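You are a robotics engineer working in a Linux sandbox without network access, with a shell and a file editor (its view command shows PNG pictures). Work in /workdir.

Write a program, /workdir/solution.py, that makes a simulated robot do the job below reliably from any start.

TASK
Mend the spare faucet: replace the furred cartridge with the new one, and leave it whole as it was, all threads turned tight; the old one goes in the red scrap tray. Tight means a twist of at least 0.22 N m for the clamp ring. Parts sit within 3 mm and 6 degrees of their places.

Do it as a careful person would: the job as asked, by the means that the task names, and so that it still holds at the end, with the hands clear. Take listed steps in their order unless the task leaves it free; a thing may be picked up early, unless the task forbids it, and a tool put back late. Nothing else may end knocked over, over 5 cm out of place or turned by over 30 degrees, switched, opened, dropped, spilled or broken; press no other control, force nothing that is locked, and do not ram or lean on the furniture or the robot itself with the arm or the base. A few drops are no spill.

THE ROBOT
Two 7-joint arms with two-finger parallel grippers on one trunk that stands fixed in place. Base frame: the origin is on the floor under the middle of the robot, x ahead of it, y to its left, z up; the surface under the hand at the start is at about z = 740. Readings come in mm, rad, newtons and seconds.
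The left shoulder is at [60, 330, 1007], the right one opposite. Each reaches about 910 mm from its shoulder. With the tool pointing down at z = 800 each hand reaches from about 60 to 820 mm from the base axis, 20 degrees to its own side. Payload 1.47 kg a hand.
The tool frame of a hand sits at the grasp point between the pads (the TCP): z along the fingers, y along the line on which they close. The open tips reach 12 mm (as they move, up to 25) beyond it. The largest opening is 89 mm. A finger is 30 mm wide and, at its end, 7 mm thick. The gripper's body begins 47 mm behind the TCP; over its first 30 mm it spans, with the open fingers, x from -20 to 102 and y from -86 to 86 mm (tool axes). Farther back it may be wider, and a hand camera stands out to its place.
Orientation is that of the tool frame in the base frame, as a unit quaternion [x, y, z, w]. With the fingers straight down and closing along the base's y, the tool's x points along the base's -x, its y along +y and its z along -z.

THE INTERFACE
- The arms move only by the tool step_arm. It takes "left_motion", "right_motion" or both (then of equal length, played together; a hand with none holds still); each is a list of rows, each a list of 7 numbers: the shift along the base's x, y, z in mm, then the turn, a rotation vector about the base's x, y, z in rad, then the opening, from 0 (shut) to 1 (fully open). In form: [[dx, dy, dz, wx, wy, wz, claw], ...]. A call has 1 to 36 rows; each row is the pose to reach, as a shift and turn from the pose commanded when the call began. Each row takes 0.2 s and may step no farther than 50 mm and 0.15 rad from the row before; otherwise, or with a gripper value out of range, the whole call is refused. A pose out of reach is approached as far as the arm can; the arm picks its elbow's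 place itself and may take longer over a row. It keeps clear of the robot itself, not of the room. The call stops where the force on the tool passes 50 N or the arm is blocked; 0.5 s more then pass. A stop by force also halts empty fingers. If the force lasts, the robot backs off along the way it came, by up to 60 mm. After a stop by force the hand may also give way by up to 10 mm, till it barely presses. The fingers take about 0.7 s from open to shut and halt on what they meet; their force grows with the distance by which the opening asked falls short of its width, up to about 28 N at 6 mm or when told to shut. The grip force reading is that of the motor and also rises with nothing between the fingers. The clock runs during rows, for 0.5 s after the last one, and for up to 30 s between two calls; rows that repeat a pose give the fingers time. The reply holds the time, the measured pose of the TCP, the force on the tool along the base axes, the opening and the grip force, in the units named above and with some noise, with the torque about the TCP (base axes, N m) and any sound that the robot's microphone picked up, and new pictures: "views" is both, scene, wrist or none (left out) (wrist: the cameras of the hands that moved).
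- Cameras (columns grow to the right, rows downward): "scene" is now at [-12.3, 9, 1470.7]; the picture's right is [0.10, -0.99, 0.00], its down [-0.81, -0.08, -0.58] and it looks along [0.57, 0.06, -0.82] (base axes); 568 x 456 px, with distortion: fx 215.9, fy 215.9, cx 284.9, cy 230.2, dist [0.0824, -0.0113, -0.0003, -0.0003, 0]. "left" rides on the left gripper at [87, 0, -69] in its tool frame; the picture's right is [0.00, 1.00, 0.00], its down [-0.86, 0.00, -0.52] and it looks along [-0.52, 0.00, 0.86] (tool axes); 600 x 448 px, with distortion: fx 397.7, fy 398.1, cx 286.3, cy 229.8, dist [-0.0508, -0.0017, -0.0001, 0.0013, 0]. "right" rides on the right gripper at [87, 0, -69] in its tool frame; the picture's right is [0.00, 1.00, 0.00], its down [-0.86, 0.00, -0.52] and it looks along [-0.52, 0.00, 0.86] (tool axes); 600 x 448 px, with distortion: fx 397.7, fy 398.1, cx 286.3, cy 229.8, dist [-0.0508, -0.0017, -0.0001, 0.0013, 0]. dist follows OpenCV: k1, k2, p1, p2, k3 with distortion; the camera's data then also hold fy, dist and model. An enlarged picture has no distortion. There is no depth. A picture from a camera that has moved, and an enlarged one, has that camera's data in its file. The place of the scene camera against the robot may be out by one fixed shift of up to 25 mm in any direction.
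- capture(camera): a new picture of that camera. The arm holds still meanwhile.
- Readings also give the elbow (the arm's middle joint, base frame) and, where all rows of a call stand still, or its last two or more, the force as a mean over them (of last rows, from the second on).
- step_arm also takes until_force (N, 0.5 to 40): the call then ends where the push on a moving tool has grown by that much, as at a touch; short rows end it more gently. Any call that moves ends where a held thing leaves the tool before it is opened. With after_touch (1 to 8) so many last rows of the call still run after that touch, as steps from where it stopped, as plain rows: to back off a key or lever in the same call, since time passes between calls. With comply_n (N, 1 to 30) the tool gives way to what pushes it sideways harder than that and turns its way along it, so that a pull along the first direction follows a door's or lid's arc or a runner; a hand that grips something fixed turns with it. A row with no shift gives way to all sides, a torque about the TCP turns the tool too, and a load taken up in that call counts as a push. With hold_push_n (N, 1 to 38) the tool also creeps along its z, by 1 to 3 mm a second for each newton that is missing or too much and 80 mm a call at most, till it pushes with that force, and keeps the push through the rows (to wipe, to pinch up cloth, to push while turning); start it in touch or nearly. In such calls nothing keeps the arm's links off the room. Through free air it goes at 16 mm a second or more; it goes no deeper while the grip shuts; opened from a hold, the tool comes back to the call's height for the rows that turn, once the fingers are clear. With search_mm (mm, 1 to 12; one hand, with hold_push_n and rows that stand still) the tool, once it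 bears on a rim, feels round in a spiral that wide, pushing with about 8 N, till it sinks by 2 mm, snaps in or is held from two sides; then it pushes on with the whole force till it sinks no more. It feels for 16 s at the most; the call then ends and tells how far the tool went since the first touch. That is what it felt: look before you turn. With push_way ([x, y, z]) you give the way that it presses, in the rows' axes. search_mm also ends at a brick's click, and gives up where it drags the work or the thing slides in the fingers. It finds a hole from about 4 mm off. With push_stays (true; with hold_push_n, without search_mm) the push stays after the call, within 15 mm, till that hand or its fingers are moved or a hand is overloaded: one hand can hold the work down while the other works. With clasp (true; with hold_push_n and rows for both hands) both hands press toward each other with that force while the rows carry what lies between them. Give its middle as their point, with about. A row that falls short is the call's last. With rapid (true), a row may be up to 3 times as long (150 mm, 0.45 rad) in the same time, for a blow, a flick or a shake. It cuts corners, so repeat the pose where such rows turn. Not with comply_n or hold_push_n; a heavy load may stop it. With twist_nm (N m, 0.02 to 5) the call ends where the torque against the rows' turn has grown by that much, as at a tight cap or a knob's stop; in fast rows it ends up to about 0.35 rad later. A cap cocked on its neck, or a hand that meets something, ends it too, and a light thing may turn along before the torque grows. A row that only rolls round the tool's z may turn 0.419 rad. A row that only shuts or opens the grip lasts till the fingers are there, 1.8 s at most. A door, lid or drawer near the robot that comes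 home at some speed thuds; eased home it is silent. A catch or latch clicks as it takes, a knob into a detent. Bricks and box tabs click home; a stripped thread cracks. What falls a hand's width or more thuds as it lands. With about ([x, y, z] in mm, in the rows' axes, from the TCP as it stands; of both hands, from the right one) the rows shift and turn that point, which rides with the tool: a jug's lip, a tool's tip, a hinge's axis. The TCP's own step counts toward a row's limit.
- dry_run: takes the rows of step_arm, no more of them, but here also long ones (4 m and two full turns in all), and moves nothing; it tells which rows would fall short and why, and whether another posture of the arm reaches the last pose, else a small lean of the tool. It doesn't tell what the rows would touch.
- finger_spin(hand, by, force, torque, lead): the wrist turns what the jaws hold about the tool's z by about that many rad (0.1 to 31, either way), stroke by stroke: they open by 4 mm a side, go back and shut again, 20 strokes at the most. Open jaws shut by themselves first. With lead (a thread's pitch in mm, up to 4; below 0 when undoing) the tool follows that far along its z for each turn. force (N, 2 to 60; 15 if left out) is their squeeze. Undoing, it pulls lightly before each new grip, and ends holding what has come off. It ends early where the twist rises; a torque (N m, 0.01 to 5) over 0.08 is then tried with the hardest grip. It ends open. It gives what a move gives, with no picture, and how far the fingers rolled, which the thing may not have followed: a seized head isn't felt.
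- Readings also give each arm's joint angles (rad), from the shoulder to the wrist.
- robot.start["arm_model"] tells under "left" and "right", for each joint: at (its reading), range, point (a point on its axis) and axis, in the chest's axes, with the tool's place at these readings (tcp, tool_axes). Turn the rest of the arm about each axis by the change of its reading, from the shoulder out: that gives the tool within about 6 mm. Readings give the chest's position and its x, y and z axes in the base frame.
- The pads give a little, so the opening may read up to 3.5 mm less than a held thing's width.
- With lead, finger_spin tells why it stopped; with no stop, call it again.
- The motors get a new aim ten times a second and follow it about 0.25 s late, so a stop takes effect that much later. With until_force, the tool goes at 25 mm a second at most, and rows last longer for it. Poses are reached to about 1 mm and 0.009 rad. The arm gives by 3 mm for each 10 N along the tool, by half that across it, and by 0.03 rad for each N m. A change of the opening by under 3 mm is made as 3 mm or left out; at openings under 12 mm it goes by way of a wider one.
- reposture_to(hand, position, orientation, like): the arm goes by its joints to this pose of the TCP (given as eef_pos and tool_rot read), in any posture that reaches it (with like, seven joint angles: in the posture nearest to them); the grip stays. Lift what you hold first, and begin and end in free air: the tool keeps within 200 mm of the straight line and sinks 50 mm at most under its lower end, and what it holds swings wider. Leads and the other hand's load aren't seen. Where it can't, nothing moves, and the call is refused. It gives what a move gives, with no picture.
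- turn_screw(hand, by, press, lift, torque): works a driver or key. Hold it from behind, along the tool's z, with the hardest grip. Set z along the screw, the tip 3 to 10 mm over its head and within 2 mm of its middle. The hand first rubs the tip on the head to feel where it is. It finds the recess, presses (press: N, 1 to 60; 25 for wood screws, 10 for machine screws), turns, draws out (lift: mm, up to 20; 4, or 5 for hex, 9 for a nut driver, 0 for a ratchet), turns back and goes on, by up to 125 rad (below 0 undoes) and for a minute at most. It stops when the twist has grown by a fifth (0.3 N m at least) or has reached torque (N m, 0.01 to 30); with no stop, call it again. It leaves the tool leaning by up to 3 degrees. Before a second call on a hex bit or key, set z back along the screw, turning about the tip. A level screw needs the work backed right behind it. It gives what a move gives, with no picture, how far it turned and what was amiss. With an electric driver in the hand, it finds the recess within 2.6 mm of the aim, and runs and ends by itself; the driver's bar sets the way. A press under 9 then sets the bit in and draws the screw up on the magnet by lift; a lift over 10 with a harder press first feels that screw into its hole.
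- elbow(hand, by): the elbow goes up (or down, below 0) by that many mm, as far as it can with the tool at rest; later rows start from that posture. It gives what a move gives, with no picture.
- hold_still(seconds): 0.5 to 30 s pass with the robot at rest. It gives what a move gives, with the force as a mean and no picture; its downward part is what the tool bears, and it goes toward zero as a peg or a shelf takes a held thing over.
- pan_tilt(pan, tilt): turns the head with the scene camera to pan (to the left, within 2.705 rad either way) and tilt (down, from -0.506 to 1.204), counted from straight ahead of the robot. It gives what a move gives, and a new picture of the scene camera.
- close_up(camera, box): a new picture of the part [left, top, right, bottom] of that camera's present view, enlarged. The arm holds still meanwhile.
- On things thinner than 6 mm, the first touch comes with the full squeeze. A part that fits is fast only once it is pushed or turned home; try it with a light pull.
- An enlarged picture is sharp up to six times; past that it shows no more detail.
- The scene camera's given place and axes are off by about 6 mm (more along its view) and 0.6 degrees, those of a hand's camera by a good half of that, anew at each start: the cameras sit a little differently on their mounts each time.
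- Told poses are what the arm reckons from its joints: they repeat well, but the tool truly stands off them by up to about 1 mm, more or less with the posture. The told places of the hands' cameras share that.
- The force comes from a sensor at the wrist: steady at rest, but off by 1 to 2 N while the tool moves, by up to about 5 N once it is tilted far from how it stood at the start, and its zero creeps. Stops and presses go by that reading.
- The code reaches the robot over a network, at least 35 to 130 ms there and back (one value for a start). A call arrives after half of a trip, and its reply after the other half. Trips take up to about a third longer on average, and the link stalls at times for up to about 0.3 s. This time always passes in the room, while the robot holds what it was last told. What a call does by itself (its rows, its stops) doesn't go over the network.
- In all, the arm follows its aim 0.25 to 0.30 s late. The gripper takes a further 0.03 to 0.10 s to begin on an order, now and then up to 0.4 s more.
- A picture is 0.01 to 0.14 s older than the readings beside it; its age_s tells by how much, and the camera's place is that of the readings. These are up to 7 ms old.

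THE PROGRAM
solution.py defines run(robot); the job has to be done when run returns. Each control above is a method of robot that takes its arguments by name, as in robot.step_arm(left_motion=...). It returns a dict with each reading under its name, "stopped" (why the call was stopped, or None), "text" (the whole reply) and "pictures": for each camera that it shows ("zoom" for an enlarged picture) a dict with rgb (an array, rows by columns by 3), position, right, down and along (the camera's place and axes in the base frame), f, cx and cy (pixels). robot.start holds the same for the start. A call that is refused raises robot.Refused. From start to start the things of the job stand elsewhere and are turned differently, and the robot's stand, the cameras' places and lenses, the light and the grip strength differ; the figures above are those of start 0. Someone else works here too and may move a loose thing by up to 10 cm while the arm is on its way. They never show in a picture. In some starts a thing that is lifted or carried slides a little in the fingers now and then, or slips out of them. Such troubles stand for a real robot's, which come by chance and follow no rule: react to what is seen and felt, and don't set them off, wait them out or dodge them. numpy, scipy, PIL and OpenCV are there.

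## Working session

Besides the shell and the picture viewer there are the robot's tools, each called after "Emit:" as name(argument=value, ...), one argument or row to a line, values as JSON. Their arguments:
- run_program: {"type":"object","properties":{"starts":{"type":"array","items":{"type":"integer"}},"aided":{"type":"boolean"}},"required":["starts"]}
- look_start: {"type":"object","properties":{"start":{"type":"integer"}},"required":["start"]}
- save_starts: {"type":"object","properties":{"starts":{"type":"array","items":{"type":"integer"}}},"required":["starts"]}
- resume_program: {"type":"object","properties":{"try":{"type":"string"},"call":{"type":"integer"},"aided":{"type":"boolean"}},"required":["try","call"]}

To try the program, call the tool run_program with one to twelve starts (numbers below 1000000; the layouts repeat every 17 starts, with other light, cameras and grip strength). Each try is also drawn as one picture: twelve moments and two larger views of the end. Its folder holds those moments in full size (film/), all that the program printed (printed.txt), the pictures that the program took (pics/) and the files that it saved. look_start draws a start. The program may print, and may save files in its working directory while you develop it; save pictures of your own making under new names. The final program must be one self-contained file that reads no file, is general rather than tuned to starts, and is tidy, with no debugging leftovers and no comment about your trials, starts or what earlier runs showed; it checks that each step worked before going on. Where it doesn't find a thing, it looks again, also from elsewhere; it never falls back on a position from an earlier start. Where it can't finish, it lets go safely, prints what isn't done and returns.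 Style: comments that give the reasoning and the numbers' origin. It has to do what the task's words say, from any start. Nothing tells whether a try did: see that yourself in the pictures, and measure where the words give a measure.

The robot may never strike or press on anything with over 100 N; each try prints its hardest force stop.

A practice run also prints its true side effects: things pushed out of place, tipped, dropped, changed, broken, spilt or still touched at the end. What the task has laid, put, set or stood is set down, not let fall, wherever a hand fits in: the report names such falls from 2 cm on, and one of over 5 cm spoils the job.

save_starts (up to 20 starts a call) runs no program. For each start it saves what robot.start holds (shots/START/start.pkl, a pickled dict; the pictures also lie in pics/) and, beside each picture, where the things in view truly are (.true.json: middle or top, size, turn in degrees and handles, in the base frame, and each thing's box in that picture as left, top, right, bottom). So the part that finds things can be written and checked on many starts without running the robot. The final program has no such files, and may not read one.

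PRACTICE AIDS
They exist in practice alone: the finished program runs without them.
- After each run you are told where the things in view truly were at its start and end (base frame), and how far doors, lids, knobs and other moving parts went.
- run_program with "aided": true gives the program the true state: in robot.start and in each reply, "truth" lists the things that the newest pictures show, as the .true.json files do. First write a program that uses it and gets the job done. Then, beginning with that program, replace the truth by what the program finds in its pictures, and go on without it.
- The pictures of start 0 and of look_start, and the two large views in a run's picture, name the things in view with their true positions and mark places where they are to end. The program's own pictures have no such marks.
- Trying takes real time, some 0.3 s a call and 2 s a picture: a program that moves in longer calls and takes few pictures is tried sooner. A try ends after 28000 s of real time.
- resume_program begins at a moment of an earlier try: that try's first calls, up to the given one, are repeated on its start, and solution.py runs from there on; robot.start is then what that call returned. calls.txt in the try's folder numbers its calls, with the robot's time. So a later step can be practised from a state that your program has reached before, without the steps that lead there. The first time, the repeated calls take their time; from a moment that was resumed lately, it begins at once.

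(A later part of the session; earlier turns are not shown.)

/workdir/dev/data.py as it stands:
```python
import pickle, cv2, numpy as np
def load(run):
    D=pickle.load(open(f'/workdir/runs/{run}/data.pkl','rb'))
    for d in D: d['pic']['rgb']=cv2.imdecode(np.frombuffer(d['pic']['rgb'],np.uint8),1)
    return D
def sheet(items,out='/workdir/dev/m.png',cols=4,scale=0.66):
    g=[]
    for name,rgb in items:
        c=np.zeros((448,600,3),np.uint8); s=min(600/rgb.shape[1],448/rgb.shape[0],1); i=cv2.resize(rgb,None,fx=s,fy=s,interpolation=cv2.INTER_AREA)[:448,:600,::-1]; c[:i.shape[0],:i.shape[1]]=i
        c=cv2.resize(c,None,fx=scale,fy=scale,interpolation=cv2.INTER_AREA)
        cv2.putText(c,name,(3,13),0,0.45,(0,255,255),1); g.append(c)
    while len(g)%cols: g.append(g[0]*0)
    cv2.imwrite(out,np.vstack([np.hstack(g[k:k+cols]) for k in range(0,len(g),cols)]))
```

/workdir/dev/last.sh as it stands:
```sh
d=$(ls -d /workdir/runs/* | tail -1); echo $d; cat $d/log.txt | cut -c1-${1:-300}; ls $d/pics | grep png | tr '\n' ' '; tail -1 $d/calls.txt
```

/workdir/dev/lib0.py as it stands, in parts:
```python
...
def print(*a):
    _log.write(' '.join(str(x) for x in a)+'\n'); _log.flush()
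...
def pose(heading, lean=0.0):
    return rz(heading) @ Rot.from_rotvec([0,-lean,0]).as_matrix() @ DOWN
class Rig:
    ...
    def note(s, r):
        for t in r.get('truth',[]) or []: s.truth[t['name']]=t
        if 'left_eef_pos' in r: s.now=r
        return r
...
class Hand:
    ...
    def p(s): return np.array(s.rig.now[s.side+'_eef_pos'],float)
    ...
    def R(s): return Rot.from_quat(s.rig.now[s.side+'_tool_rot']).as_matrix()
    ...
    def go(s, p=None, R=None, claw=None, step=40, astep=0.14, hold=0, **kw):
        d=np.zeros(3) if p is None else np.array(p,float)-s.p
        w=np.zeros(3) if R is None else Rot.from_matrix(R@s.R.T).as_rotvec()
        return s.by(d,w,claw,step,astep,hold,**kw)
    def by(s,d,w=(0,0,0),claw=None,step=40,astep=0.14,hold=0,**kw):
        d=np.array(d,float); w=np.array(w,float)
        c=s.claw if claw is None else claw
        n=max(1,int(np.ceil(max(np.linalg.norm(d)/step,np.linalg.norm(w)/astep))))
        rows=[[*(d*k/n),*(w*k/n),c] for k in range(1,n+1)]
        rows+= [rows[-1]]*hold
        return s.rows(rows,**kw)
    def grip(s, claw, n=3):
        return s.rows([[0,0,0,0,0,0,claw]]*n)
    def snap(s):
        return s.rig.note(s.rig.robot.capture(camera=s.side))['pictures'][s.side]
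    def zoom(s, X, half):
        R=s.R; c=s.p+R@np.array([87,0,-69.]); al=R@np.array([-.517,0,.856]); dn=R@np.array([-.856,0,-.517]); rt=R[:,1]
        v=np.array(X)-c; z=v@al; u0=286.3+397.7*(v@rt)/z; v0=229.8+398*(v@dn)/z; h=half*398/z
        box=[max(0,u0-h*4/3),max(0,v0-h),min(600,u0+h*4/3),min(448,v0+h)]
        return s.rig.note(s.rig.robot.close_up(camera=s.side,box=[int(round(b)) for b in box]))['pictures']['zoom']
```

```bash
cd /workdir; python3 - <<'E'
import sys; sys.path.insert(0,'dev')
from data import *
import pickle
D=load('018_start5')
print([d['tag'] for d in D])
d=[x for x in D if x['tag']=='cal'][0]
print({k:(v if k!='rgb' else v.shape) for k,v in d['pic'].items()})
d=[x for x in D if x['tag']=='high'][0]
print({k:(v if k!='rgb' else v.shape) for k,v in d['pic'].items()})
print(d['truth'])
s=pickle.load(open('shots/0/start.pkl','rb'))
print(s.keys()); print(s['arm_model']['right'])
items=[(d['tag'],d['pic']['rgb']) for d in D if d['tag']=='cal']
for run in ['017_start13','018_start6']:
    items+=[(d['tag'],d['pic']['rgb']) for d in load(run) if d['tag'] in('fail','slipped')][:2]
sheet(items,cols=4,scale=0.66)
E
```

```text
['scene', 'high', 'cal', 'cal', 'cal', 'cal', 'cal', 'cal', 'cal', 'cal', 'lever_on_wide', 'lever_on', 'lever_on_grip', 'lever_on_held', 'dome_on_wide', 'dome_on', 'dome_on_grip', 'dome_on_held', 'ring_on_wide', 'ring_on', 'ring_on_held', 'old_on_wide', 'old_on', 'old_on_grip', 'old_on_held', 'old_table_wide', 'old_table', 'bore_wide', 'bore', 'parts_high', 'scene2', 'old_left_wide', 'old_left', 'tray', 'tray_after', 'new_tray_wide', 'new_tray', 'new_tray_grip', 'new_tray_held', 'new_over_wide', 'new_over', 'new_held2', 'new_in', 'new_on', 'ring_table_wide', 'ring_table', 'ring_table_grip', 'ring_table_held', 'ring_over_wide',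 'ring_over', 'ring_held2', 'ring_in', 'ring_new', 'dome_table_wide', 'dome_table', 'dome_table_grip', 'dome_table_held', 'dome_over_wide', 'dome_over', 'dome_held2', 'dome_in', 'dome_new', 'lever_table_wide', 'lever_table', 'lever_table_grip', 'lever_table_held', 'lever_over_wide', 'lever_over', 'lever_held2', 'lever_in', 'lever_new_wide', 'lever_new']
{'position': array([ 553.5,   18.9, 1021.5]), 'right': array([ 1.    ,  0.0074, -0.0053]), 'down': array([ 0.0091, -0.8556,  0.5176]), 'along': array([-7.000e-04, -5.176e-01, -8.557e-01]), 'f': 1147.6, 'cx': 301.2, 'cy': 167.3, 'age_s': 0.038, 'rgb': (447, 600, 3)}
{'position': array([ 513.9,  -19.8, 1149.7]), 'right': array([ 1.    ,  0.0056, -0.0057]), 'down': array([ 0.0078, -0.8552,  0.5183]), 'along': array([-0.002 , -0.5183, -0.8552]), 'f': 397.7, 'cx': 286.3, 'cy': 229.8, 'fy': 398.1, 'dist': array([-0.0508, -0.0017, -0.0001,  0.0013,  0.    ]), 'model': 'radial', 'age_s': 0.031, 'rgb': (448, 600, 3)}
{'spare faucet': {'name': 'spare faucet', 'centre': [552.0, -102.0, 790.0], 'size': [180.0, 140.0, 100.0], 'yaw': -93.0, 'tilt': 0, 'foot_top_z': [740.0, 840.0]}, 'new cartridge': {'name': 'new cartridge', 'centre': [493.0, -357.0, 783.0], 'size': [35.0, 35.0, 78.0], 'yaw': -78.0, 'tilt': 0, 'foot_top_z': [744.0, 822.0]}, 'dome cover': {'name': 'dome cover', 'centre': [554.0, -67.0, 844.0], 'size': [54.0, 54.0, 31.0], 'yaw': -93.0, 'tilt': 0, 'foot_top_z': [828.0, 859.0]}, 'faucet lever': {'name': 'faucet lever', 'centre': [553.0, -100.0, 878.0], 'size': [104.0, 38.0, 28.0], 'yaw': -93.0, 'tilt': 0, 'foot_top_z': [864.0, 892.0]}, 'scrap tray': {'name': 'scrap tray', 'top': [506.0, 246.0, 744.0], 'size': [134.0, 154.0], 'yaw': -89.0}, 'red scrap tray': {'name': 'red scrap tray', 'centre': [506.0, 246.0, 755.0], 'size':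 [140.0, 160.0, 30.0], 'yaw': -89.0, 'tilt': 0, 'foot_top_z': [740.0, 770.0]}, 'white parts tray': {'name': 'white parts tray', 'centre': [511.0, -394.0, 747.0], 'size': [160.0, 200.0, 14.0], 'yaw': -78.0, 'tilt': 0, 'foot_top_z': [740.0, 754.0]}, 'faucet leaflet': {'name': 'faucet leaflet', 'centre': [817.0, -6.0, 873.0], 'size': [420.0, 193.0, 265.0], 'yaw': -78.0, 'tilt': 0, 'foot_top_z': [740.0, 1005.0]}}
dict_keys(['stopped', 'text', 'time', 'left_eef_pos', 'left_tool_rot', 'left_ft_force', 'left_torque', 'left_gripper_width', 'left_grip_force', 'left_joint angles', 'left_elbow', 'right_eef_pos', 'right_tool_rot', 'right_ft_force', 'right_torque', 'right_gripper_width', 'right_grip_force', 'right_joint angles', 'right_elbow', 'chest position', 'chest axes', 'head pan, tilt', 'pictures', 'arm_model'])
{'at': [1.08193, -0.51156, -0.41068, 2.0649, -0.19722, 1.55195, -2.41938], 'range': [[-3.05433, 3.05433], [-2.02458, 2.05949], [-3.05433, 3.05433], [-0.05236, 3.15905], [-3.05433, 3.05433], [-1.65806, 3.10669], [-3.05433, 3.05433]], 'point': [[60.0, -330.0, 0.0], [60.0, -330.0, 0.0], [-7.4, -456.6, 255.5], [30.8, -429.4, 279.0], [298.7, -213.4, 348.8], [298.7, -213.4, 348.8], [355.8, -163.1, 251.8]], 'axis': [[0.0, 0.0, 1.0], [-0.8829, 0.4696, 0.0], [-0.2299, -0.4322, 0.872], [-0.646, 0.7379, 0.1954], [0.7499, 0.6613, -0.0183], [-0.6614, 0.75, -0.0005], [0.0007, 0.0, -1.0]], 'slides': [False, False, False, False, False, False, False], 'tcp': [355.9, -163.1, 102.0], 'tool_axes': [[-1.0, -0.0006, -0.0007], [-0.0006, 1.0, 0.0], [0.0007, 0.0, -1.0]]}
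```

View /workdir/dev/m.png

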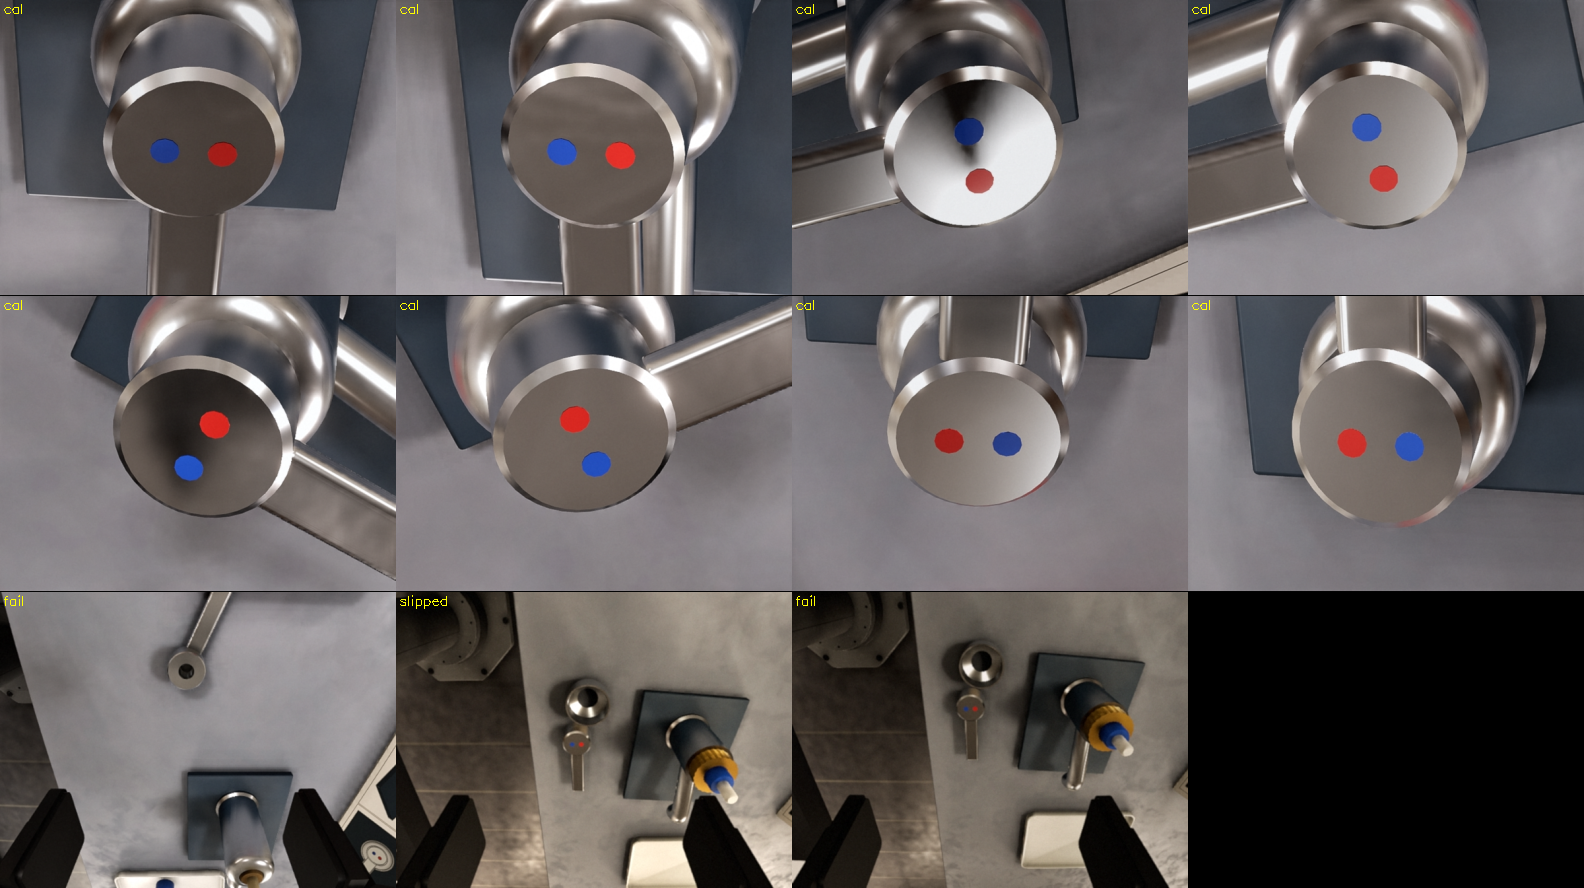

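```bash
cd /workdir; cat > dev/h1.py <<'E'
import pickle
def rx(a): return Rot.from_rotvec([a,0,0]).as_matrix()
def run(robot):
    g=Rig(robot); r=Hand(g,'right'); l=Hand(g,'left'); data=[]
    rad=np.radians
    def st(tag,h):
        n=g.now; print(tag,h.side,h.p,'q',np.array(n[h.side+'_joint angles']),'el',n[h.side+'_elbow'],n['stopped'],[x for x in n['text'].split('\n') if 'short' in x or 'reach' in x])
    def head(h,hd):
        cur=np.arctan2(-h.R[0,1],h.R[1,1]); q7=g.now[h.side+'_joint angles'][6]
        d=(hd-cur+np.pi)%(2*np.pi)-np.pi
        d=min((d,d+2*np.pi,d-2*np.pi),key=lambda x:abs(q7-x))
        h.by([0,0,0],[0,0,d],astep=0.4)
    for X in (450,600):
      for hR,hL in ((-90,180),(-135,45),(-135,225),(-45,225),(-90,270),(-180,90),(-270,90),(0,180)):
        r.go([X,-150,1000]); l.go([X,250,1000]); head(r,rad(hR)); head(l,rad(hL)); st(f'down {X} {hR}',r); st(f'down {hL}',l)
        r.go([X,-50,1000],rx(rad(90))@pose(rad(hR))); l.go([X,150,1000],rx(rad(-90))@pose(rad(hL)))
        st('   tipped',r); st('   tipped',l); print('   err',Rot.from_matrix(r.R.T@rx(rad(90))@pose(rad(hR))).magnitude(),Rot.from_matrix(l.R.T@rx(rad(-90))@pose(rad(hL))).magnitude())
        if X==450 and hR in(-90,-135): robot.capture(camera='scene')
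        l.go([X,250,1000],pose(rad(hL))); r.go([X,-150,1000],pose(rad(hR)))
E
cat dev/lib0.py dev/h1.py > solution.py
```

```text
(no output)
```

Emit:
run_program(
  starts=[6],
  aided=true,
)

```text
start 6: the program ran to its end; ended at 249 s after 132 calls; force stops 0; side effects: none; picture: runs/019_start6/film.png
truly, at the start (base frame, mm): spare faucet middle [637.0, -112.0, 790.0], turned -94.0 degrees; new cartridge middle [677.0, -338.0, 783.0], turned -90.0 degrees; dome cover middle [640.0, -77.0, 844.0], turned -94.0 degrees; faucet lever middle [637.0, -110.0, 878.0], turned -94.0 degrees; scrap tray top [682.0, 249.0, 744.0], turned -100.0 degrees
truly, at the end (base frame, mm): spare faucet middle [637.0, -112.0, 790.0], turned -94.0 degrees; new cartridge middle [677.0, -338.0, 783.0], turned -90.0 degrees; dome cover middle [640.0, -77.0, 844.0], turned -94.0 degrees; faucet lever middle [637.0, -110.0, 878.0], turned -94.0 degrees; scrap tray top [682.0, 249.0, 744.0], turned -100.0 degrees; red scrap tray middle [682.0, 249.0, 755.0], turned -100.0 degrees; white parts tray middle [687.0, -378.0, 747.0], turned -90.0 degrees; faucet leaflet middle [981.0, -63.0, 873.0], turned -104.0 degrees
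```

```bash
cd /workdir; bash dev/last.sh 170
```

```text
/workdir/runs/019_start6
down 450 -90 right [ 450.2 -150.3  999.8] q [ 1.34 -0.24 -0.84  2.11 -0.19  1.2  -0.99] el [89.9, -372.0, 1299.9] None ['left hand out of reach, approached as far as the 
down 180 left [449.9 249.9 999.9] q [ 2.65 -1.97 -0.48  2.05 -1.51  2.7  -3.06] el [325.0, 445.0, 935.0] None ['left hand out of reach, approached as far as the arm can: 
   tipped right [449.7 -50.3 999.9] q [ 1.85 -1.38 -1.54  2.52  0.49  0.37 -1.95] el [191.2, -591.0, 1063.0] None ['left hand out of reach, approached as far as the arm c
   tipped left [ 449.9  250.3 1000.3] q [ 2.65 -1.97 -0.48  2.05 -1.51  2.7  -3.06] el [325.0, 446.1, 935.1] None ['left hand out of reach, approached as far as the arm c
   err 0.0017311847825980035 2.2807858672999695
down 450 -135 right [ 450.6 -150.2  999.8] q [ 1.16 -0.2  -0.68  2.11 -0.14  1.19 -0.24] el [83.1, -360.0, 1302.0] None ['left hand out of reach, approached as far as the
down 45 left [ 449.9  250.3 1000.3] q [ 2.64 -1.97 -0.48  2.05 -1.51  2.7  -3.06] el [325.0, 446.1, 935.1] None ['left hand out of reach, approached as far as the arm can
   tipped right [ 449.6  -50.1 1000.2] q [ 1.86 -1.19 -1.53  2.48  0.84  0.49 -1.42] el [187.1, -575.0, 1118.9] None []
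   tipped left [ 449.6  150.1 1000.1] q [ 1.55 -1.84 -1.61  2.5  -0.43  0.71 -2.05] el [106.0, 612.9, 926.0] None []
   err 0.003777958402861874 0.007463384177218719
down 450 -135 right [ 449.8 -149.8 1000.1] q [ 1.16 -0.2  -0.67  2.11 -0.13  1.19 -0.25] el [83.0, -358.8, 1301.9] None ['left hand out of reach, approached as far as the
down 225 left [450.2 250.1 999.3] q [ 2.67 -1.98 -0.46  2.04 -1.52  2.72 -3.06] el [326.1, 440.9, 932.8] None ['left hand out of reach, approached as far as the arm can: 
   tipped right [450.5 -49.7 999.7] q [ 1.86 -1.13 -1.54  2.46  0.92  0.54 -1.47] el [186.1, -568.0, 1134.0] None ['left hand out of reach, approached as far as the arm c
   tipped left [450.  249.8 999.7] q [ 2.67 -1.98 -0.47  2.04 -1.52  2.72 -3.06] el [326.1, 440.9, 932.8] None ['left hand out of reach, approached as far as the arm can:
   err 0.004132779275997684 1.8428786705492866
down 450 -45 right [ 449.4 -150.3  999.4] q [ 1.33 -0.24 -0.83  2.12 -0.19  1.19 -1.77] el [89.0, -374.1, 1300.1] None ['left hand out of reach, approached as far as the 
down 225 left [450.  249.8 999.7] q [ 2.66 -1.98 -0.47  2.04 -1.52  2.71 -3.06] el [326.1, 440.9, 932.8] None ['left hand out of reach, approached as far as the arm can: 
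   tipped right [ 450.3  -49.8 1000. ] q [ 1.85 -1.4  -1.54  2.52  0.46  0.36 -2.71] el [190.9, -592.0, 1058.8] None ['left hand out of reach, approached as far as the ar
   tipped left [450.  249.8 999.7] q [ 2.66 -1.98 -0.47  2.04 -1.52  2.71 -3.06] el [326.1, 440.9, 932.8] None ['left hand out of reach, approached as far as the arm can:
   err 0.008701129948092894 1.8428786705492866
down 450 -90 right [ 449.2 -149.5 1000.4] q [ 1.18 -0.21 -0.7   2.11 -0.14  1.19 -1.02] el [83.0, -362.0, 1302.0] None ['left hand out of reach, approached as far as the 
down 270 left [ 449.8  250.  1000.8] q [ 2.66 -1.98 -0.47  2.04 -1.52  2.71 -3.06] el [326.1, 440.9, 934.2] None ['left hand out of reach, approached as far as the arm ca
   tipped right [ 450.3  -49.6 1000.3] q [ 1.86 -1.2  -1.53  2.48  0.8   0.47 -2.16] el [188.1, -576.9, 1114.0] None ['left hand out of reach, approached as far as the ar
   tipped left [ 447.7  245.5 1000.6] q [ 2.68 -2.02 -0.42  2.06 -1.52  2.7  -3.06] el [325.2, 438.0, 922.9] None ['left hand out of reach, approached as far as the arm c
   err 0.00848523046309983 1.5296425117606947
down 450 -180 right [ 449.6 -149.8  999.8] q [ 1.03 -0.18 -0.55  2.12 -0.11  1.18  0.52] el [78.0, -353.1, 1303.1] None ['left hand out of reach, approached as far as the
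down 90 left [ 448.2  248.6 1001.5] q [ 2.67 -2.01 -0.42  2.05 -1.51  2.7  -3.06] el [324.0, 439.0, 925.0] None ['left hand out of reach, approached as far as the arm can
   tipped right [450.1 -49.7 999.6] q [ 1.91 -0.61 -1.68  2.41  1.35  0.98 -0.92] el [166.1, -476.1, 1244.0] None []
   tipped left [450.  150.7 999.5] q [ 1.55 -1.67 -1.6   2.52 -0.16  0.65 -1.47] el [104.9, 622.9, 977.1] None []
   err 0.007611503615531073 0.0017311847825977472
down 450 -270 right [ 450.1 -150.1  999.6] q [ 0.79 -0.16 -0.34  2.11 -0.06  1.19  2.05] el [74.0, -340.7, 1304.1] None []
down 90 left [ 449.9  250.  1000.3] q [ 1.43 -0.56 -1.01  2.19 -0.49  1.31 -0.94] el [84.9, 468.1, 1268.9] None []
   tipped right [ 449.7  -50.2 1000.1] q [ 1.06  0.18 -1.    2.41  1.72  1.65  0.64] el [138.0, -281.0, 1289.9] None []
   tipped left [ 449.8  149.  1000.2] q [ 1.55 -1.66 -1.6   2.52 -0.14  0.65 -1.48] el [106.9, 622.9, 980.1] None []
   err 3.1401849173675503e-16 0.003999994666679482
down 450 0 right [ 449.5 -149.9  999.9] q [ 1.41 -0.26 -0.9   2.11 -0.21  1.21 -2.53] el [93.9, -378.1, 1299.0] None []
down 180 left [450.2 250.3 999.3] q [ 1.1  -0.39 -0.79  2.21 -0.29  1.22  0.46] el [59.1, 415.0, 1292.2] None []
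   tipped right [450.  -49.9 999.9] q [ 1.85 -1.69 -1.62  2.53 -0.32  0.34 -2.93] el [191.0, -595.0, 968.8] None []
   tipped left [ 449.7  149.3 1000.7] q [ 1.55 -1.3  -1.57  2.5   0.43  0.7  -0.33] el [108.0, 613.0, 1086.0] None []
   err 0.00616096841806094 0.0031605174787043564
down 600 -90 right [ 600.1 -149.5  999.8] q [ 2.75 -0.47 -2.22  1.52 -0.38  1.34 -1.01] el [225.0, -353.1, 1253.9] None []
down 180 left [599.3 249.2 999.6] q [ 0.93  0.36 -0.93  1.64  0.3   1.29 -0.05] el [174.0, 248.0, 1269.8] None []
   tipped right [ 600.4  -48.7 1001. ] q [ 2.2  -1.31 -1.68  1.93  0.47  0.64 -1.89] el [270.9, -529.1, 1076.0] None []
   tipped left [ 600.5  150.9 1000.1] q [ 0.3   0.58 -0.54  1.83  1.66  1.88 -0.78] el [257.0, 298.1, 1228.0] None []
   err 0.00282842523913019 0.008001165588088732
down 600 -135 right [ 599.3 -149.3 1000.3] q [ 2.76 -0.46 -2.23  1.52 -0.37  1.34 -0.23] el [223.1, -350.8, 1255.2] None []
down 45 left [ 599.7  249.8 1000. ] q [ 0.65  0.27 -0.58  1.65  0.15  1.26 -2.32] el [174.0, 279.0, 1276.9] None []
   tipped right [600.4 -50.  999.6] q [ 2.21 -1.29 -1.7   1.92  0.52  0.66 -1.14] el [270.1, -527.0, 1083.1] None []
   tipped left [ 600.   150.3 1000.1] q [-0.79  0.67  0.82  1.85  1.16  1.31 -3.06] el [235.0, 453.0, 1214.0] None []
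   err 0.006266875590210288 0.006102466536001676
down 600 -135 right [ 599.8 -149.7 1000.1] q [ 2.75 -0.46 -2.22  1.52 -0.38  1.34 -0.22] el [223.1, -353.0, 1254.9] None ['left hand out of reach, approached as far as th
down 225 left [599.5 250.5 999.8] q [-0.67  1.52  2.17  1.54 -1.54  2.18 -3.06] el [315.1, 478.1, 1050.1] None ['left hand out of reach, approached as far as the arm can:
   tipped right [600.4 -50.3 999.3] q [ 2.21 -1.27 -1.71  1.92  0.54  0.67 -1.16] el [269.9, -525.1, 1087.1] None ['left hand out of reach, approached as far as the arm c
   tipped left [599.3 250.2 998.5] q [-0.68  1.53  2.17  1.54 -1.54  2.17 -3.06] el [314.1, 479.1, 1049.0] None ['left hand out of reach, approached as far as the arm can
   err 0.004498145850200387 2.081529572133784
down 600 -45 right [ 600.  -150.  1000.3] q [ 2.61 -0.6  -1.97  1.5  -0.55  1.41 -1.69] el [241.0, -381.1, 1237.9] None ['left hand out of reach, approached as far as the
down 225 left [600.1 250.1 999.6] q [-0.65  1.55  2.21  1.53 -1.57  2.21 -3.06] el [318.0, 474.0, 1043.0] None ['left hand out of reach, approached as far as the arm can:
   tipped right [600.1 -50.2 999.3] q [ 2.18 -1.62 -1.57  1.95 -0.09  0.58 -2.3 ] el [271.2, -540.1, 992.1] None ['left hand out of reach, approached as far as the arm ca
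   tipped left [600.1 250.5 998.7] q [-0.64  1.58  2.23  1.54 -1.6   2.23 -3.06] el [320.1, 472.8, 1036.1] None ['left hand out of reach, approached as far as the arm can
   err 0.005632158347417155 2.076988962775809
down 600 -90 right [ 599.5 -149.4  998.8] q [ 2.69 -0.51 -2.13  1.52 -0.44  1.36 -0.98] el [230.1, -363.1, 1249.1] None ['left hand out of reach, approached as far as the
down 270 left [600.  250.3 999.8] q [-0.64  1.58  2.23  1.54 -1.6   2.23 -3.06] el [319.9, 472.0, 1037.1] None ['left hand out of reach, approached as far as the arm can:
   tipped right [ 600.1  -50.4 1000.4] q [ 2.19 -1.44 -1.63  1.94  0.25  0.6  -1.75] el [271.1, -536.7, 1041.1] None ['left hand out of reach, approached as far as the ar
   tipped left [598.3 246.7 998.4] q [-0.73  1.54  2.16  1.59 -1.5   2.1  -3.06] el [307.1, 490.9, 1045.8] None ['left hand out of reach, approached as far as the arm can
   err 0.002828425239130632 1.6440665131273835
down 600 -180 right [ 599.1 -149.   999.9] q [ 2.74 -0.47 -2.21  1.52 -0.39  1.35  0.57] el [225.0, -354.0, 1253.9] None ['left hand out of reach, approached as far as th
down 90 left [599.  248.5 998.9] q [-0.67  1.62  2.25  1.58 -1.59  2.19 -3.06] el [316.0, 480.9, 1027.0] None ['left hand out of reach, approached as far as the arm can: 
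   tipped right [600.2 -50.5 999.8] q [ 2.2  -1.33 -1.68  1.93  0.44  0.64 -0.32] el [270.1, -531.1, 1071.0] None []
   tipped left [599.9 150.5 999.9] q [-1.11  2.04  1.79  1.9  -0.66  0.95 -1.15] el [224.0, 546.0, 884.1] None []
   err 0.0028288524275323808 0.002828425239130337
down 600 -270 right [ 600.4 -150.2 1000.6] q [ 2.75 -0.47 -2.22  1.52 -0.38  1.34  2.13] el [224.2, -352.9, 1253.9] None []
down 90 left [ 600.1  249.7 1000.3] q [-0.9   0.87  1.59  1.59 -0.87  1.57 -0.88] el [240.0, 473.2, 1196.1] None []
   tipped right [599.5 -49.7 999.8] q [ 2.2  -1.31 -1.69  1.93  0.48  0.64  1.23] el [270.0, -529.0, 1077.0] None []
   tipped left [600.  150.1 999.5] q [-1.15  1.87  1.69  1.92 -0.42  0.86 -1.29] el [222.9, 565.9, 927.8] None []
   err 0.0028284252391301704 0.006324534238612213
down 600 0 right [ 599.8 -149.6  999.2] q [ 2.53 -1.   -1.52  1.46 -1.    1.68 -2.25] el [290.1, -427.8, 1168.0] None []
down 180 left [600.  250.2 999.5] q [-0.81  0.53  1.23  1.62 -0.5   1.37  0.49] el [208.0, 415.1, 1251.0] None []
   tipped right [ 600.1  -50.1 1000. ] q [ 2.21 -1.95 -1.42  1.92 -0.65  0.69 -2.73] el [266.1, -519.8, 906.2] None []
   tipped left [599.7 150.2 999.7] q [-1.17  1.51  1.53  1.94  0.1   0.8  -0.08] el [223.2, 578.3, 1023.0] None []
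   err 0.005292289467665073 0.002828852427532503
000_left.png 000_right.png 000_scene.png 009_scene.png 020_scene.png 031_scene.png 052_scene.png 132 249.1 s step_arm
```

```bash
cd /workdir; cat > dev/h2.py <<'E'
import pickle
def rx(a): return Rot.from_rotvec([a,0,0]).as_matrix()
def run(robot):
    g=Rig(robot); r=Hand(g,'right'); l=Hand(g,'left'); data=[]
    rad=np.radians
    def keep(tag,pic,h=r):
        q=dict(pic); q['rgb']=cv2.imencode('.png',pic['rgb'])[1].tobytes()
        data.append(dict(tag=tag,pic=q,p=h.p,R=h.R,w=h.width,truth=dict(g.truth),side=h.side,other=(r.p,r.R,l.p,l.R)))
    def brief(tag,name,h=r):
        n=g.now; t=g.truth.get(name,{'centre':0,'yaw':0,'tilt':0,'foot_top_z':0})
        print(f"{tag} {name} t={n['time']:.0f} p={h.p} F={h.force} w={h.width} q7={n[h.side+'_joint angles'][6]} | {t['centre']} {t['foot_top_z']} {t['yaw']} {t['tilt']}", (n['stopped'] or '')[30:70], [x for x in n['text'].split('\n') if x.startswith('heard') or 'reach' in x] or '')
    def head(h,hd):
        cur=np.arctan2(-h.R[0,1],h.R[1,1]); q7=g.now[h.side+'_joint angles'][6]*(1 if h is r else -1)
        d=(hd-cur+np.pi)%(2*np.pi)-np.pi
        d=min((d,d+2*np.pi,d-2*np.pi),key=lambda x:abs(q7-x))
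        h.by([0,0,0],[0,0,d],astep=0.4)
    def axis(name):
        t=g.truth[name]; c=np.array(t['centre'],float); a=np.radians(t['yaw'])
        k={'faucet lever':33,'spare faucet':35}.get(name,0)
        return c[:2]-k*np.array([np.cos(a),np.sin(a)])
    def views(tag,xy,z,half=45):
        for hd,dz in ((-90,75),(-200,75),(-290,120)):
            r.go([*r.p[:2],960]); r.go([*xy,960],claw=1); head(r,rad(hd)); r.go([*xy,z+dz+10]); keep(tag,r.zoom([*xy,z],half))
        r.go([*r.p[:2],960]); head(r,rad(-90))
    def take(xy,z,claw,hd):
        r.go([*r.p[:2],960]); r.go([*xy,960],claw=claw/89); head(r,hd); r.go([*xy,z+30]); r.go([*xy,z],step=5,until_force=6); r.grip(0,3); r.go([*xy,960],step=8)
    H=np.array([P0:=450,40,1010.]) 
    def over(name,hR,hL,tip,gR,gL,wR,wL):
        """gR, gL: TCP offsets from the meeting point H"""
        l.go([430,300,1020],claw=wL/89); head(l,rad(hL)); r.go(H+[0,-60,0],step=25); head(r,rad(hR))
        r.go(H+gR,rx(rad(tip))@pose(rad(hR))); brief('offer',name)
        l.go(H+gL+[0,90,0],rx(rad(-90))@pose(rad(hL))); keep('offer '+name,l.zoom(H,50),l); brief('near',name,l)
        l.go(H+gL,step=5,until_force=6); brief('around',name,l); l.grip(0,3); brief('shut',name,l); print('   right F',r.force)
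        keep('both',g.note(robot.close_up(camera='scene',box=[200,130,360,260]))['pictures']['zoom'])
        r.grip(wR/89); r.by(-60*r.R[:,2],step=10,until_force=8); brief('away',name); r.go([430,-300,1020],pose(rad(hR))); head(r,rad(-90))
        l.go(H,pose(rad(hL))); head(l,rad(90)); keep('taken '+name,l.zoom(l.p+[0,0,-15],50),l); brief('taken',name,l)
    def lay(name,xy,z,w):
        l.go([*xy,1000],step=25); l.go([*xy,z+30],step=20); l.by([0,0,-45],step=2,until_force=3); l.grip(w/89); l.go([*xy,1000]); l.snap(); brief('laid',name,l); l.go([430,400,1020])
    try:
        l.go([330,480,1080],pose(0.5)); r.go([330,-480,1080],pose(-0.5)); head(r,rad(-90))
        P=axis('spare faucet'); Y=rad(g.truth['spare faucet']['yaw']); S=P+[-60,150]
        print('P',P)
        for hd,dz,fw,sd in ((-90,60,0,0),(-90,150,-20,50),(-20,60,25,-30),(-20,130,0,0),(-150,60,25,30),(-210,130,-30,-40),(-270,55,0,0),(-270,150,25,40)):
            a=np.radians(hd); o=fw*np.array([np.cos(a),np.sin(a)])+sd*np.array([-np.sin(a),np.cos(a)])
            r.go([*(P+o),892+dz]); head(r,a); keep('cal',r.zoom([*P,892],30))
        head(r,rad(0))
        def side(tag):
            r.go([P[0]-110,P[1],1000],claw=1); head(r,rad(0)); r.go([P[0]-110,P[1],930],pose(0,rad(40))); keep(tag,r.zoom([P[0],P[1]-30,830],75)); r.go([P[0]-110,P[1],1000],pose(0))
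        side('side0')
        take(P,891,60,Y); 
        r.go(H+[0,-20,0]); head(r,rad(-180)); l.go([430,300,1020],claw=1); head(l,rad(90)); l.go(H+[0,80,-25],rx(rad(-60))@pose(rad(90))); keep('lever_side',l.zoom(r.p+[-33,0,-14],50),l); l.go([430,400,1020],pose(rad(90)))
        head(r,rad(-90)); r.go([*S,960]); r.go([*S,800]); r.by([0,0,-45],step=2,until_force=3); r.grip(60/89); r.go([*S,960]); r.snap(); brief('parked','faucet lever')
        # upright lever by its bar, face to face, gives an upside-down lever
        A=axis('faucet lever'); take(A+[0,-50],740+15+25,40,rad(90)); brief('bar','faucet lever')
        over('faucet lever',-45,225,90,np.array([0,-26.,0])+50*(rx(rad(90))@pose(rad(-45)))[:,0],np.array([0,12.,0]),40,60)
        lay('faucet lever',S,767,60); views('lever_down',S,760,60)
        side('side1')
        take(P,852.5,75,rad(-90))
        over('dome cover',-180,90,90,np.array([0,-9.,0]),np.array([0,8.,0]),75,75); S2=P+[-140,60]
        lay('dome cover',S2,765,75); views('dome_down',S2,760)
        side('side2')
    except Exception as e:
        import traceback; print('EXC',traceback.format_exc())
    pickle.dump(data,open('data.pkl','wb'))
E
cat dev/lib0.py dev/h2.py > solution.py
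```

```text
(no output)
```

Emit:
run_program(
  starts=[10],
  aided=true,
)

```text
start 10: the program ran to its end; ended at 240 s after 160 calls; force stops 0; side effects: none; picture: runs/020_start10/film.png
truly, at the start (base frame, mm): spare faucet middle [527.0, -178.0, 790.0], turned -104.0 degrees; new cartridge middle [418.0, -369.0, 783.0], turned -98.0 degrees; dome cover middle [536.0, -144.0, 844.0], turned -104.0 degrees; faucet lever middle [527.0, -176.0, 878.0], turned -104.0 degrees; scrap tray top [532.0, 210.0, 744.0], turned -107.0 degrees; red scrap tray middle [532.0, 210.0, 755.0], turned -107.0 degrees; white parts tray middle [423.0, -410.0, 747.0], turned -98.0 degrees
truly, at the end (base frame, mm): spare faucet middle [527.0, -178.0, 790.0], turned -104.0 degrees; new cartridge middle [418.0, -369.0, 783.0], turned -98.0 degrees; clamp ring middle [536.0, -144.0, 838.0], turned -104.0 degrees; dome cover middle [397.0, -84.0, 755.0], turned -165.0 degrees; faucet lever middle [477.0, 39.0, 754.0], turned 90.0 degrees; furred cartridge middle [536.0, -144.0, 845.0], turned -104.0 degrees; scrap tray top [532.0, 210.0, 744.0], turned -107.0 degrees; red scrap tray middle [532.0, 210.0, 755.0], turned -107.0 degrees; white parts tray middle [423.0, -410.0, 747.0], turned -98.0 degrees; faucet leaflet middle [820.0, -150.0, 873.0], turned -106.0 degrees
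```

```bash
cd /workdir; bash dev/last.sh 220; python3 - <<'E'
import sys; sys.path.insert(0,'dev')
from data import *
sheet([(d['tag'],d['pic']['rgb']) for d in load('020_start10') if d['tag']!='cal'],cols=4,scale=0.75)
E
```

```text
/workdir/runs/020_start10
P [ 535.47 -144.04]
parked faucet lever t=69 p=[474.3   5.8 960.2] F=[-0.1 -0.2 -0.1] w=60.5 q7=-1.044 | [476.0, -28.0, 754.0] [740.0, 768.0] -90.0 0  
bar faucet lever t=83 p=[475.6 -44.5 959.8] F=[ 0.   0.  -1.2] w=17.9 q7=1.915 | [476.0, -28.0, 934.0] [920.0, 949.0] -90.0 0  
offer faucet lever t=93 p=[ 413.7   14.  1044.9] F=[-0.8  0.4 -1.1] w=17.9 q7=-2.845 | [425.0, 40.0, 1033.0] [983.0, 1083.0] 180.0 90  
near faucet lever t=96 p=[ 450.3  141.9 1009.6] F=[-0.2 -0.2 -0.2] w=59.9 q7=-0.138 | [426.0, 39.0, 1033.0] [983.0, 1083.0] 180.0 90  
around faucet lever t=100 p=[ 449.5   51.7 1010.5] F=[-0.2  0.  -0.1] w=59.9 q7=-0.131 | [426.0, 39.0, 1033.0] [983.0, 1083.0] 180.0 90  
shut faucet lever t=102 p=[ 449.5   51.9 1010.2] F=[-2.3  0.8  0.1] w=38.1 q7=-0.131 | [427.0, 39.0, 1034.0] [984.0, 1084.0] 180.0 90  
   right F [ 2.  -1.1  1.6]
away faucet lever t=107 p=[ 414.6  -46.3 1044.2] F=[-0.1  0.4 -0.6] w=40.0 q7=-2.745 | [428.0, 39.0, 1035.0] [984.0, 1085.0] 180.0 90  
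taken faucet lever t=116 p=[ 449.8   40.2 1009.6] F=[ 0.  -0.1  0.1] w=38.1 q7=-0.923 | [450.0, 73.0, 997.0] [983.0, 1011.0] 90.0 180  
laid faucet lever t=127 p=[474.6   6.8 999.3] F=[-0.1 -0.2 -0.8] w=59.6 q7=-0.864 | [477.0, 39.0, 754.0] [740.0, 768.0] 90.0 180  
offer dome cover t=175 p=[ 450.3   31.8 1010.3] F=[ 0.1 -0.3 -1.2] w=52.4 q7=-0.846 | [450.0, 41.0, 1011.0] [977.0, 1044.0] 180.0 90  
near dome cover t=178 p=[ 450.1  138.6 1010.1] F=[-0.3 -0.1  0.3] w=74.8 q7=-2.498 | [450.0, 41.0, 1010.0] [977.0, 1044.0] 180.0 90  
around dome cover t=182 p=[ 449.8   47.4 1009.7] F=[-0.1 -0.1 -0.2] w=74.8 q7=-2.491 | [450.0, 41.0, 1010.0] [977.0, 1044.0] 180.0 90  
shut dome cover t=184 p=[ 449.3   47.  1009.7] F=[-2.7  0.   0.2] w=52.4 q7=-2.491 | [450.0, 41.0, 1010.0] [977.0, 1044.0] 180.0 90  
   right F [ 2.5 -0.7 -1.4]
away dome cover t=188 p=[ 450.1  -28.3 1009.9] F=[ 0.  -0.3 -0.5] w=74.8 q7=-0.876 | [451.0, 41.0, 1010.0] [977.0, 1044.0] 180.0 90  
taken dome cover t=197 p=[ 450.2   40.6 1009.6] F=[ 0.  -0.1 -0.1] w=52.4 q7=-0.927 | [451.0, 40.0, 1003.0] [988.0, 1019.0] -164.0 180  
laid dome cover t=210 p=[394.8 -83.7 999.2] F=[ 0.2 -0.2  0.1] w=74.5 q7=-0.641 | [397.0, -84.0, 755.0] [740.0, 771.0] -165.0 180  
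000_left.png 000_right.png 000_scene.png 008_zoom.png 011_zoom.png 014_zoom.png 018_zoom.png 021_zoom.png 025_zoom.png 028_zoom.png 032_zoom.png 038_zoom.png 056_zoom.png 066_right.png 085_zoom.png 089_zoom.png 098_zoom.png 105_left.png 112_zoom.png 118_zoom.png 123_zoom.png 130_zoom.png 148_zoom.png 151_zoom.png 159_zoom.png 167_left.png 173_zoom.png 179_zoom.png 184_zoom.png 191_zoom.png 160 240.1 s step_arm
```

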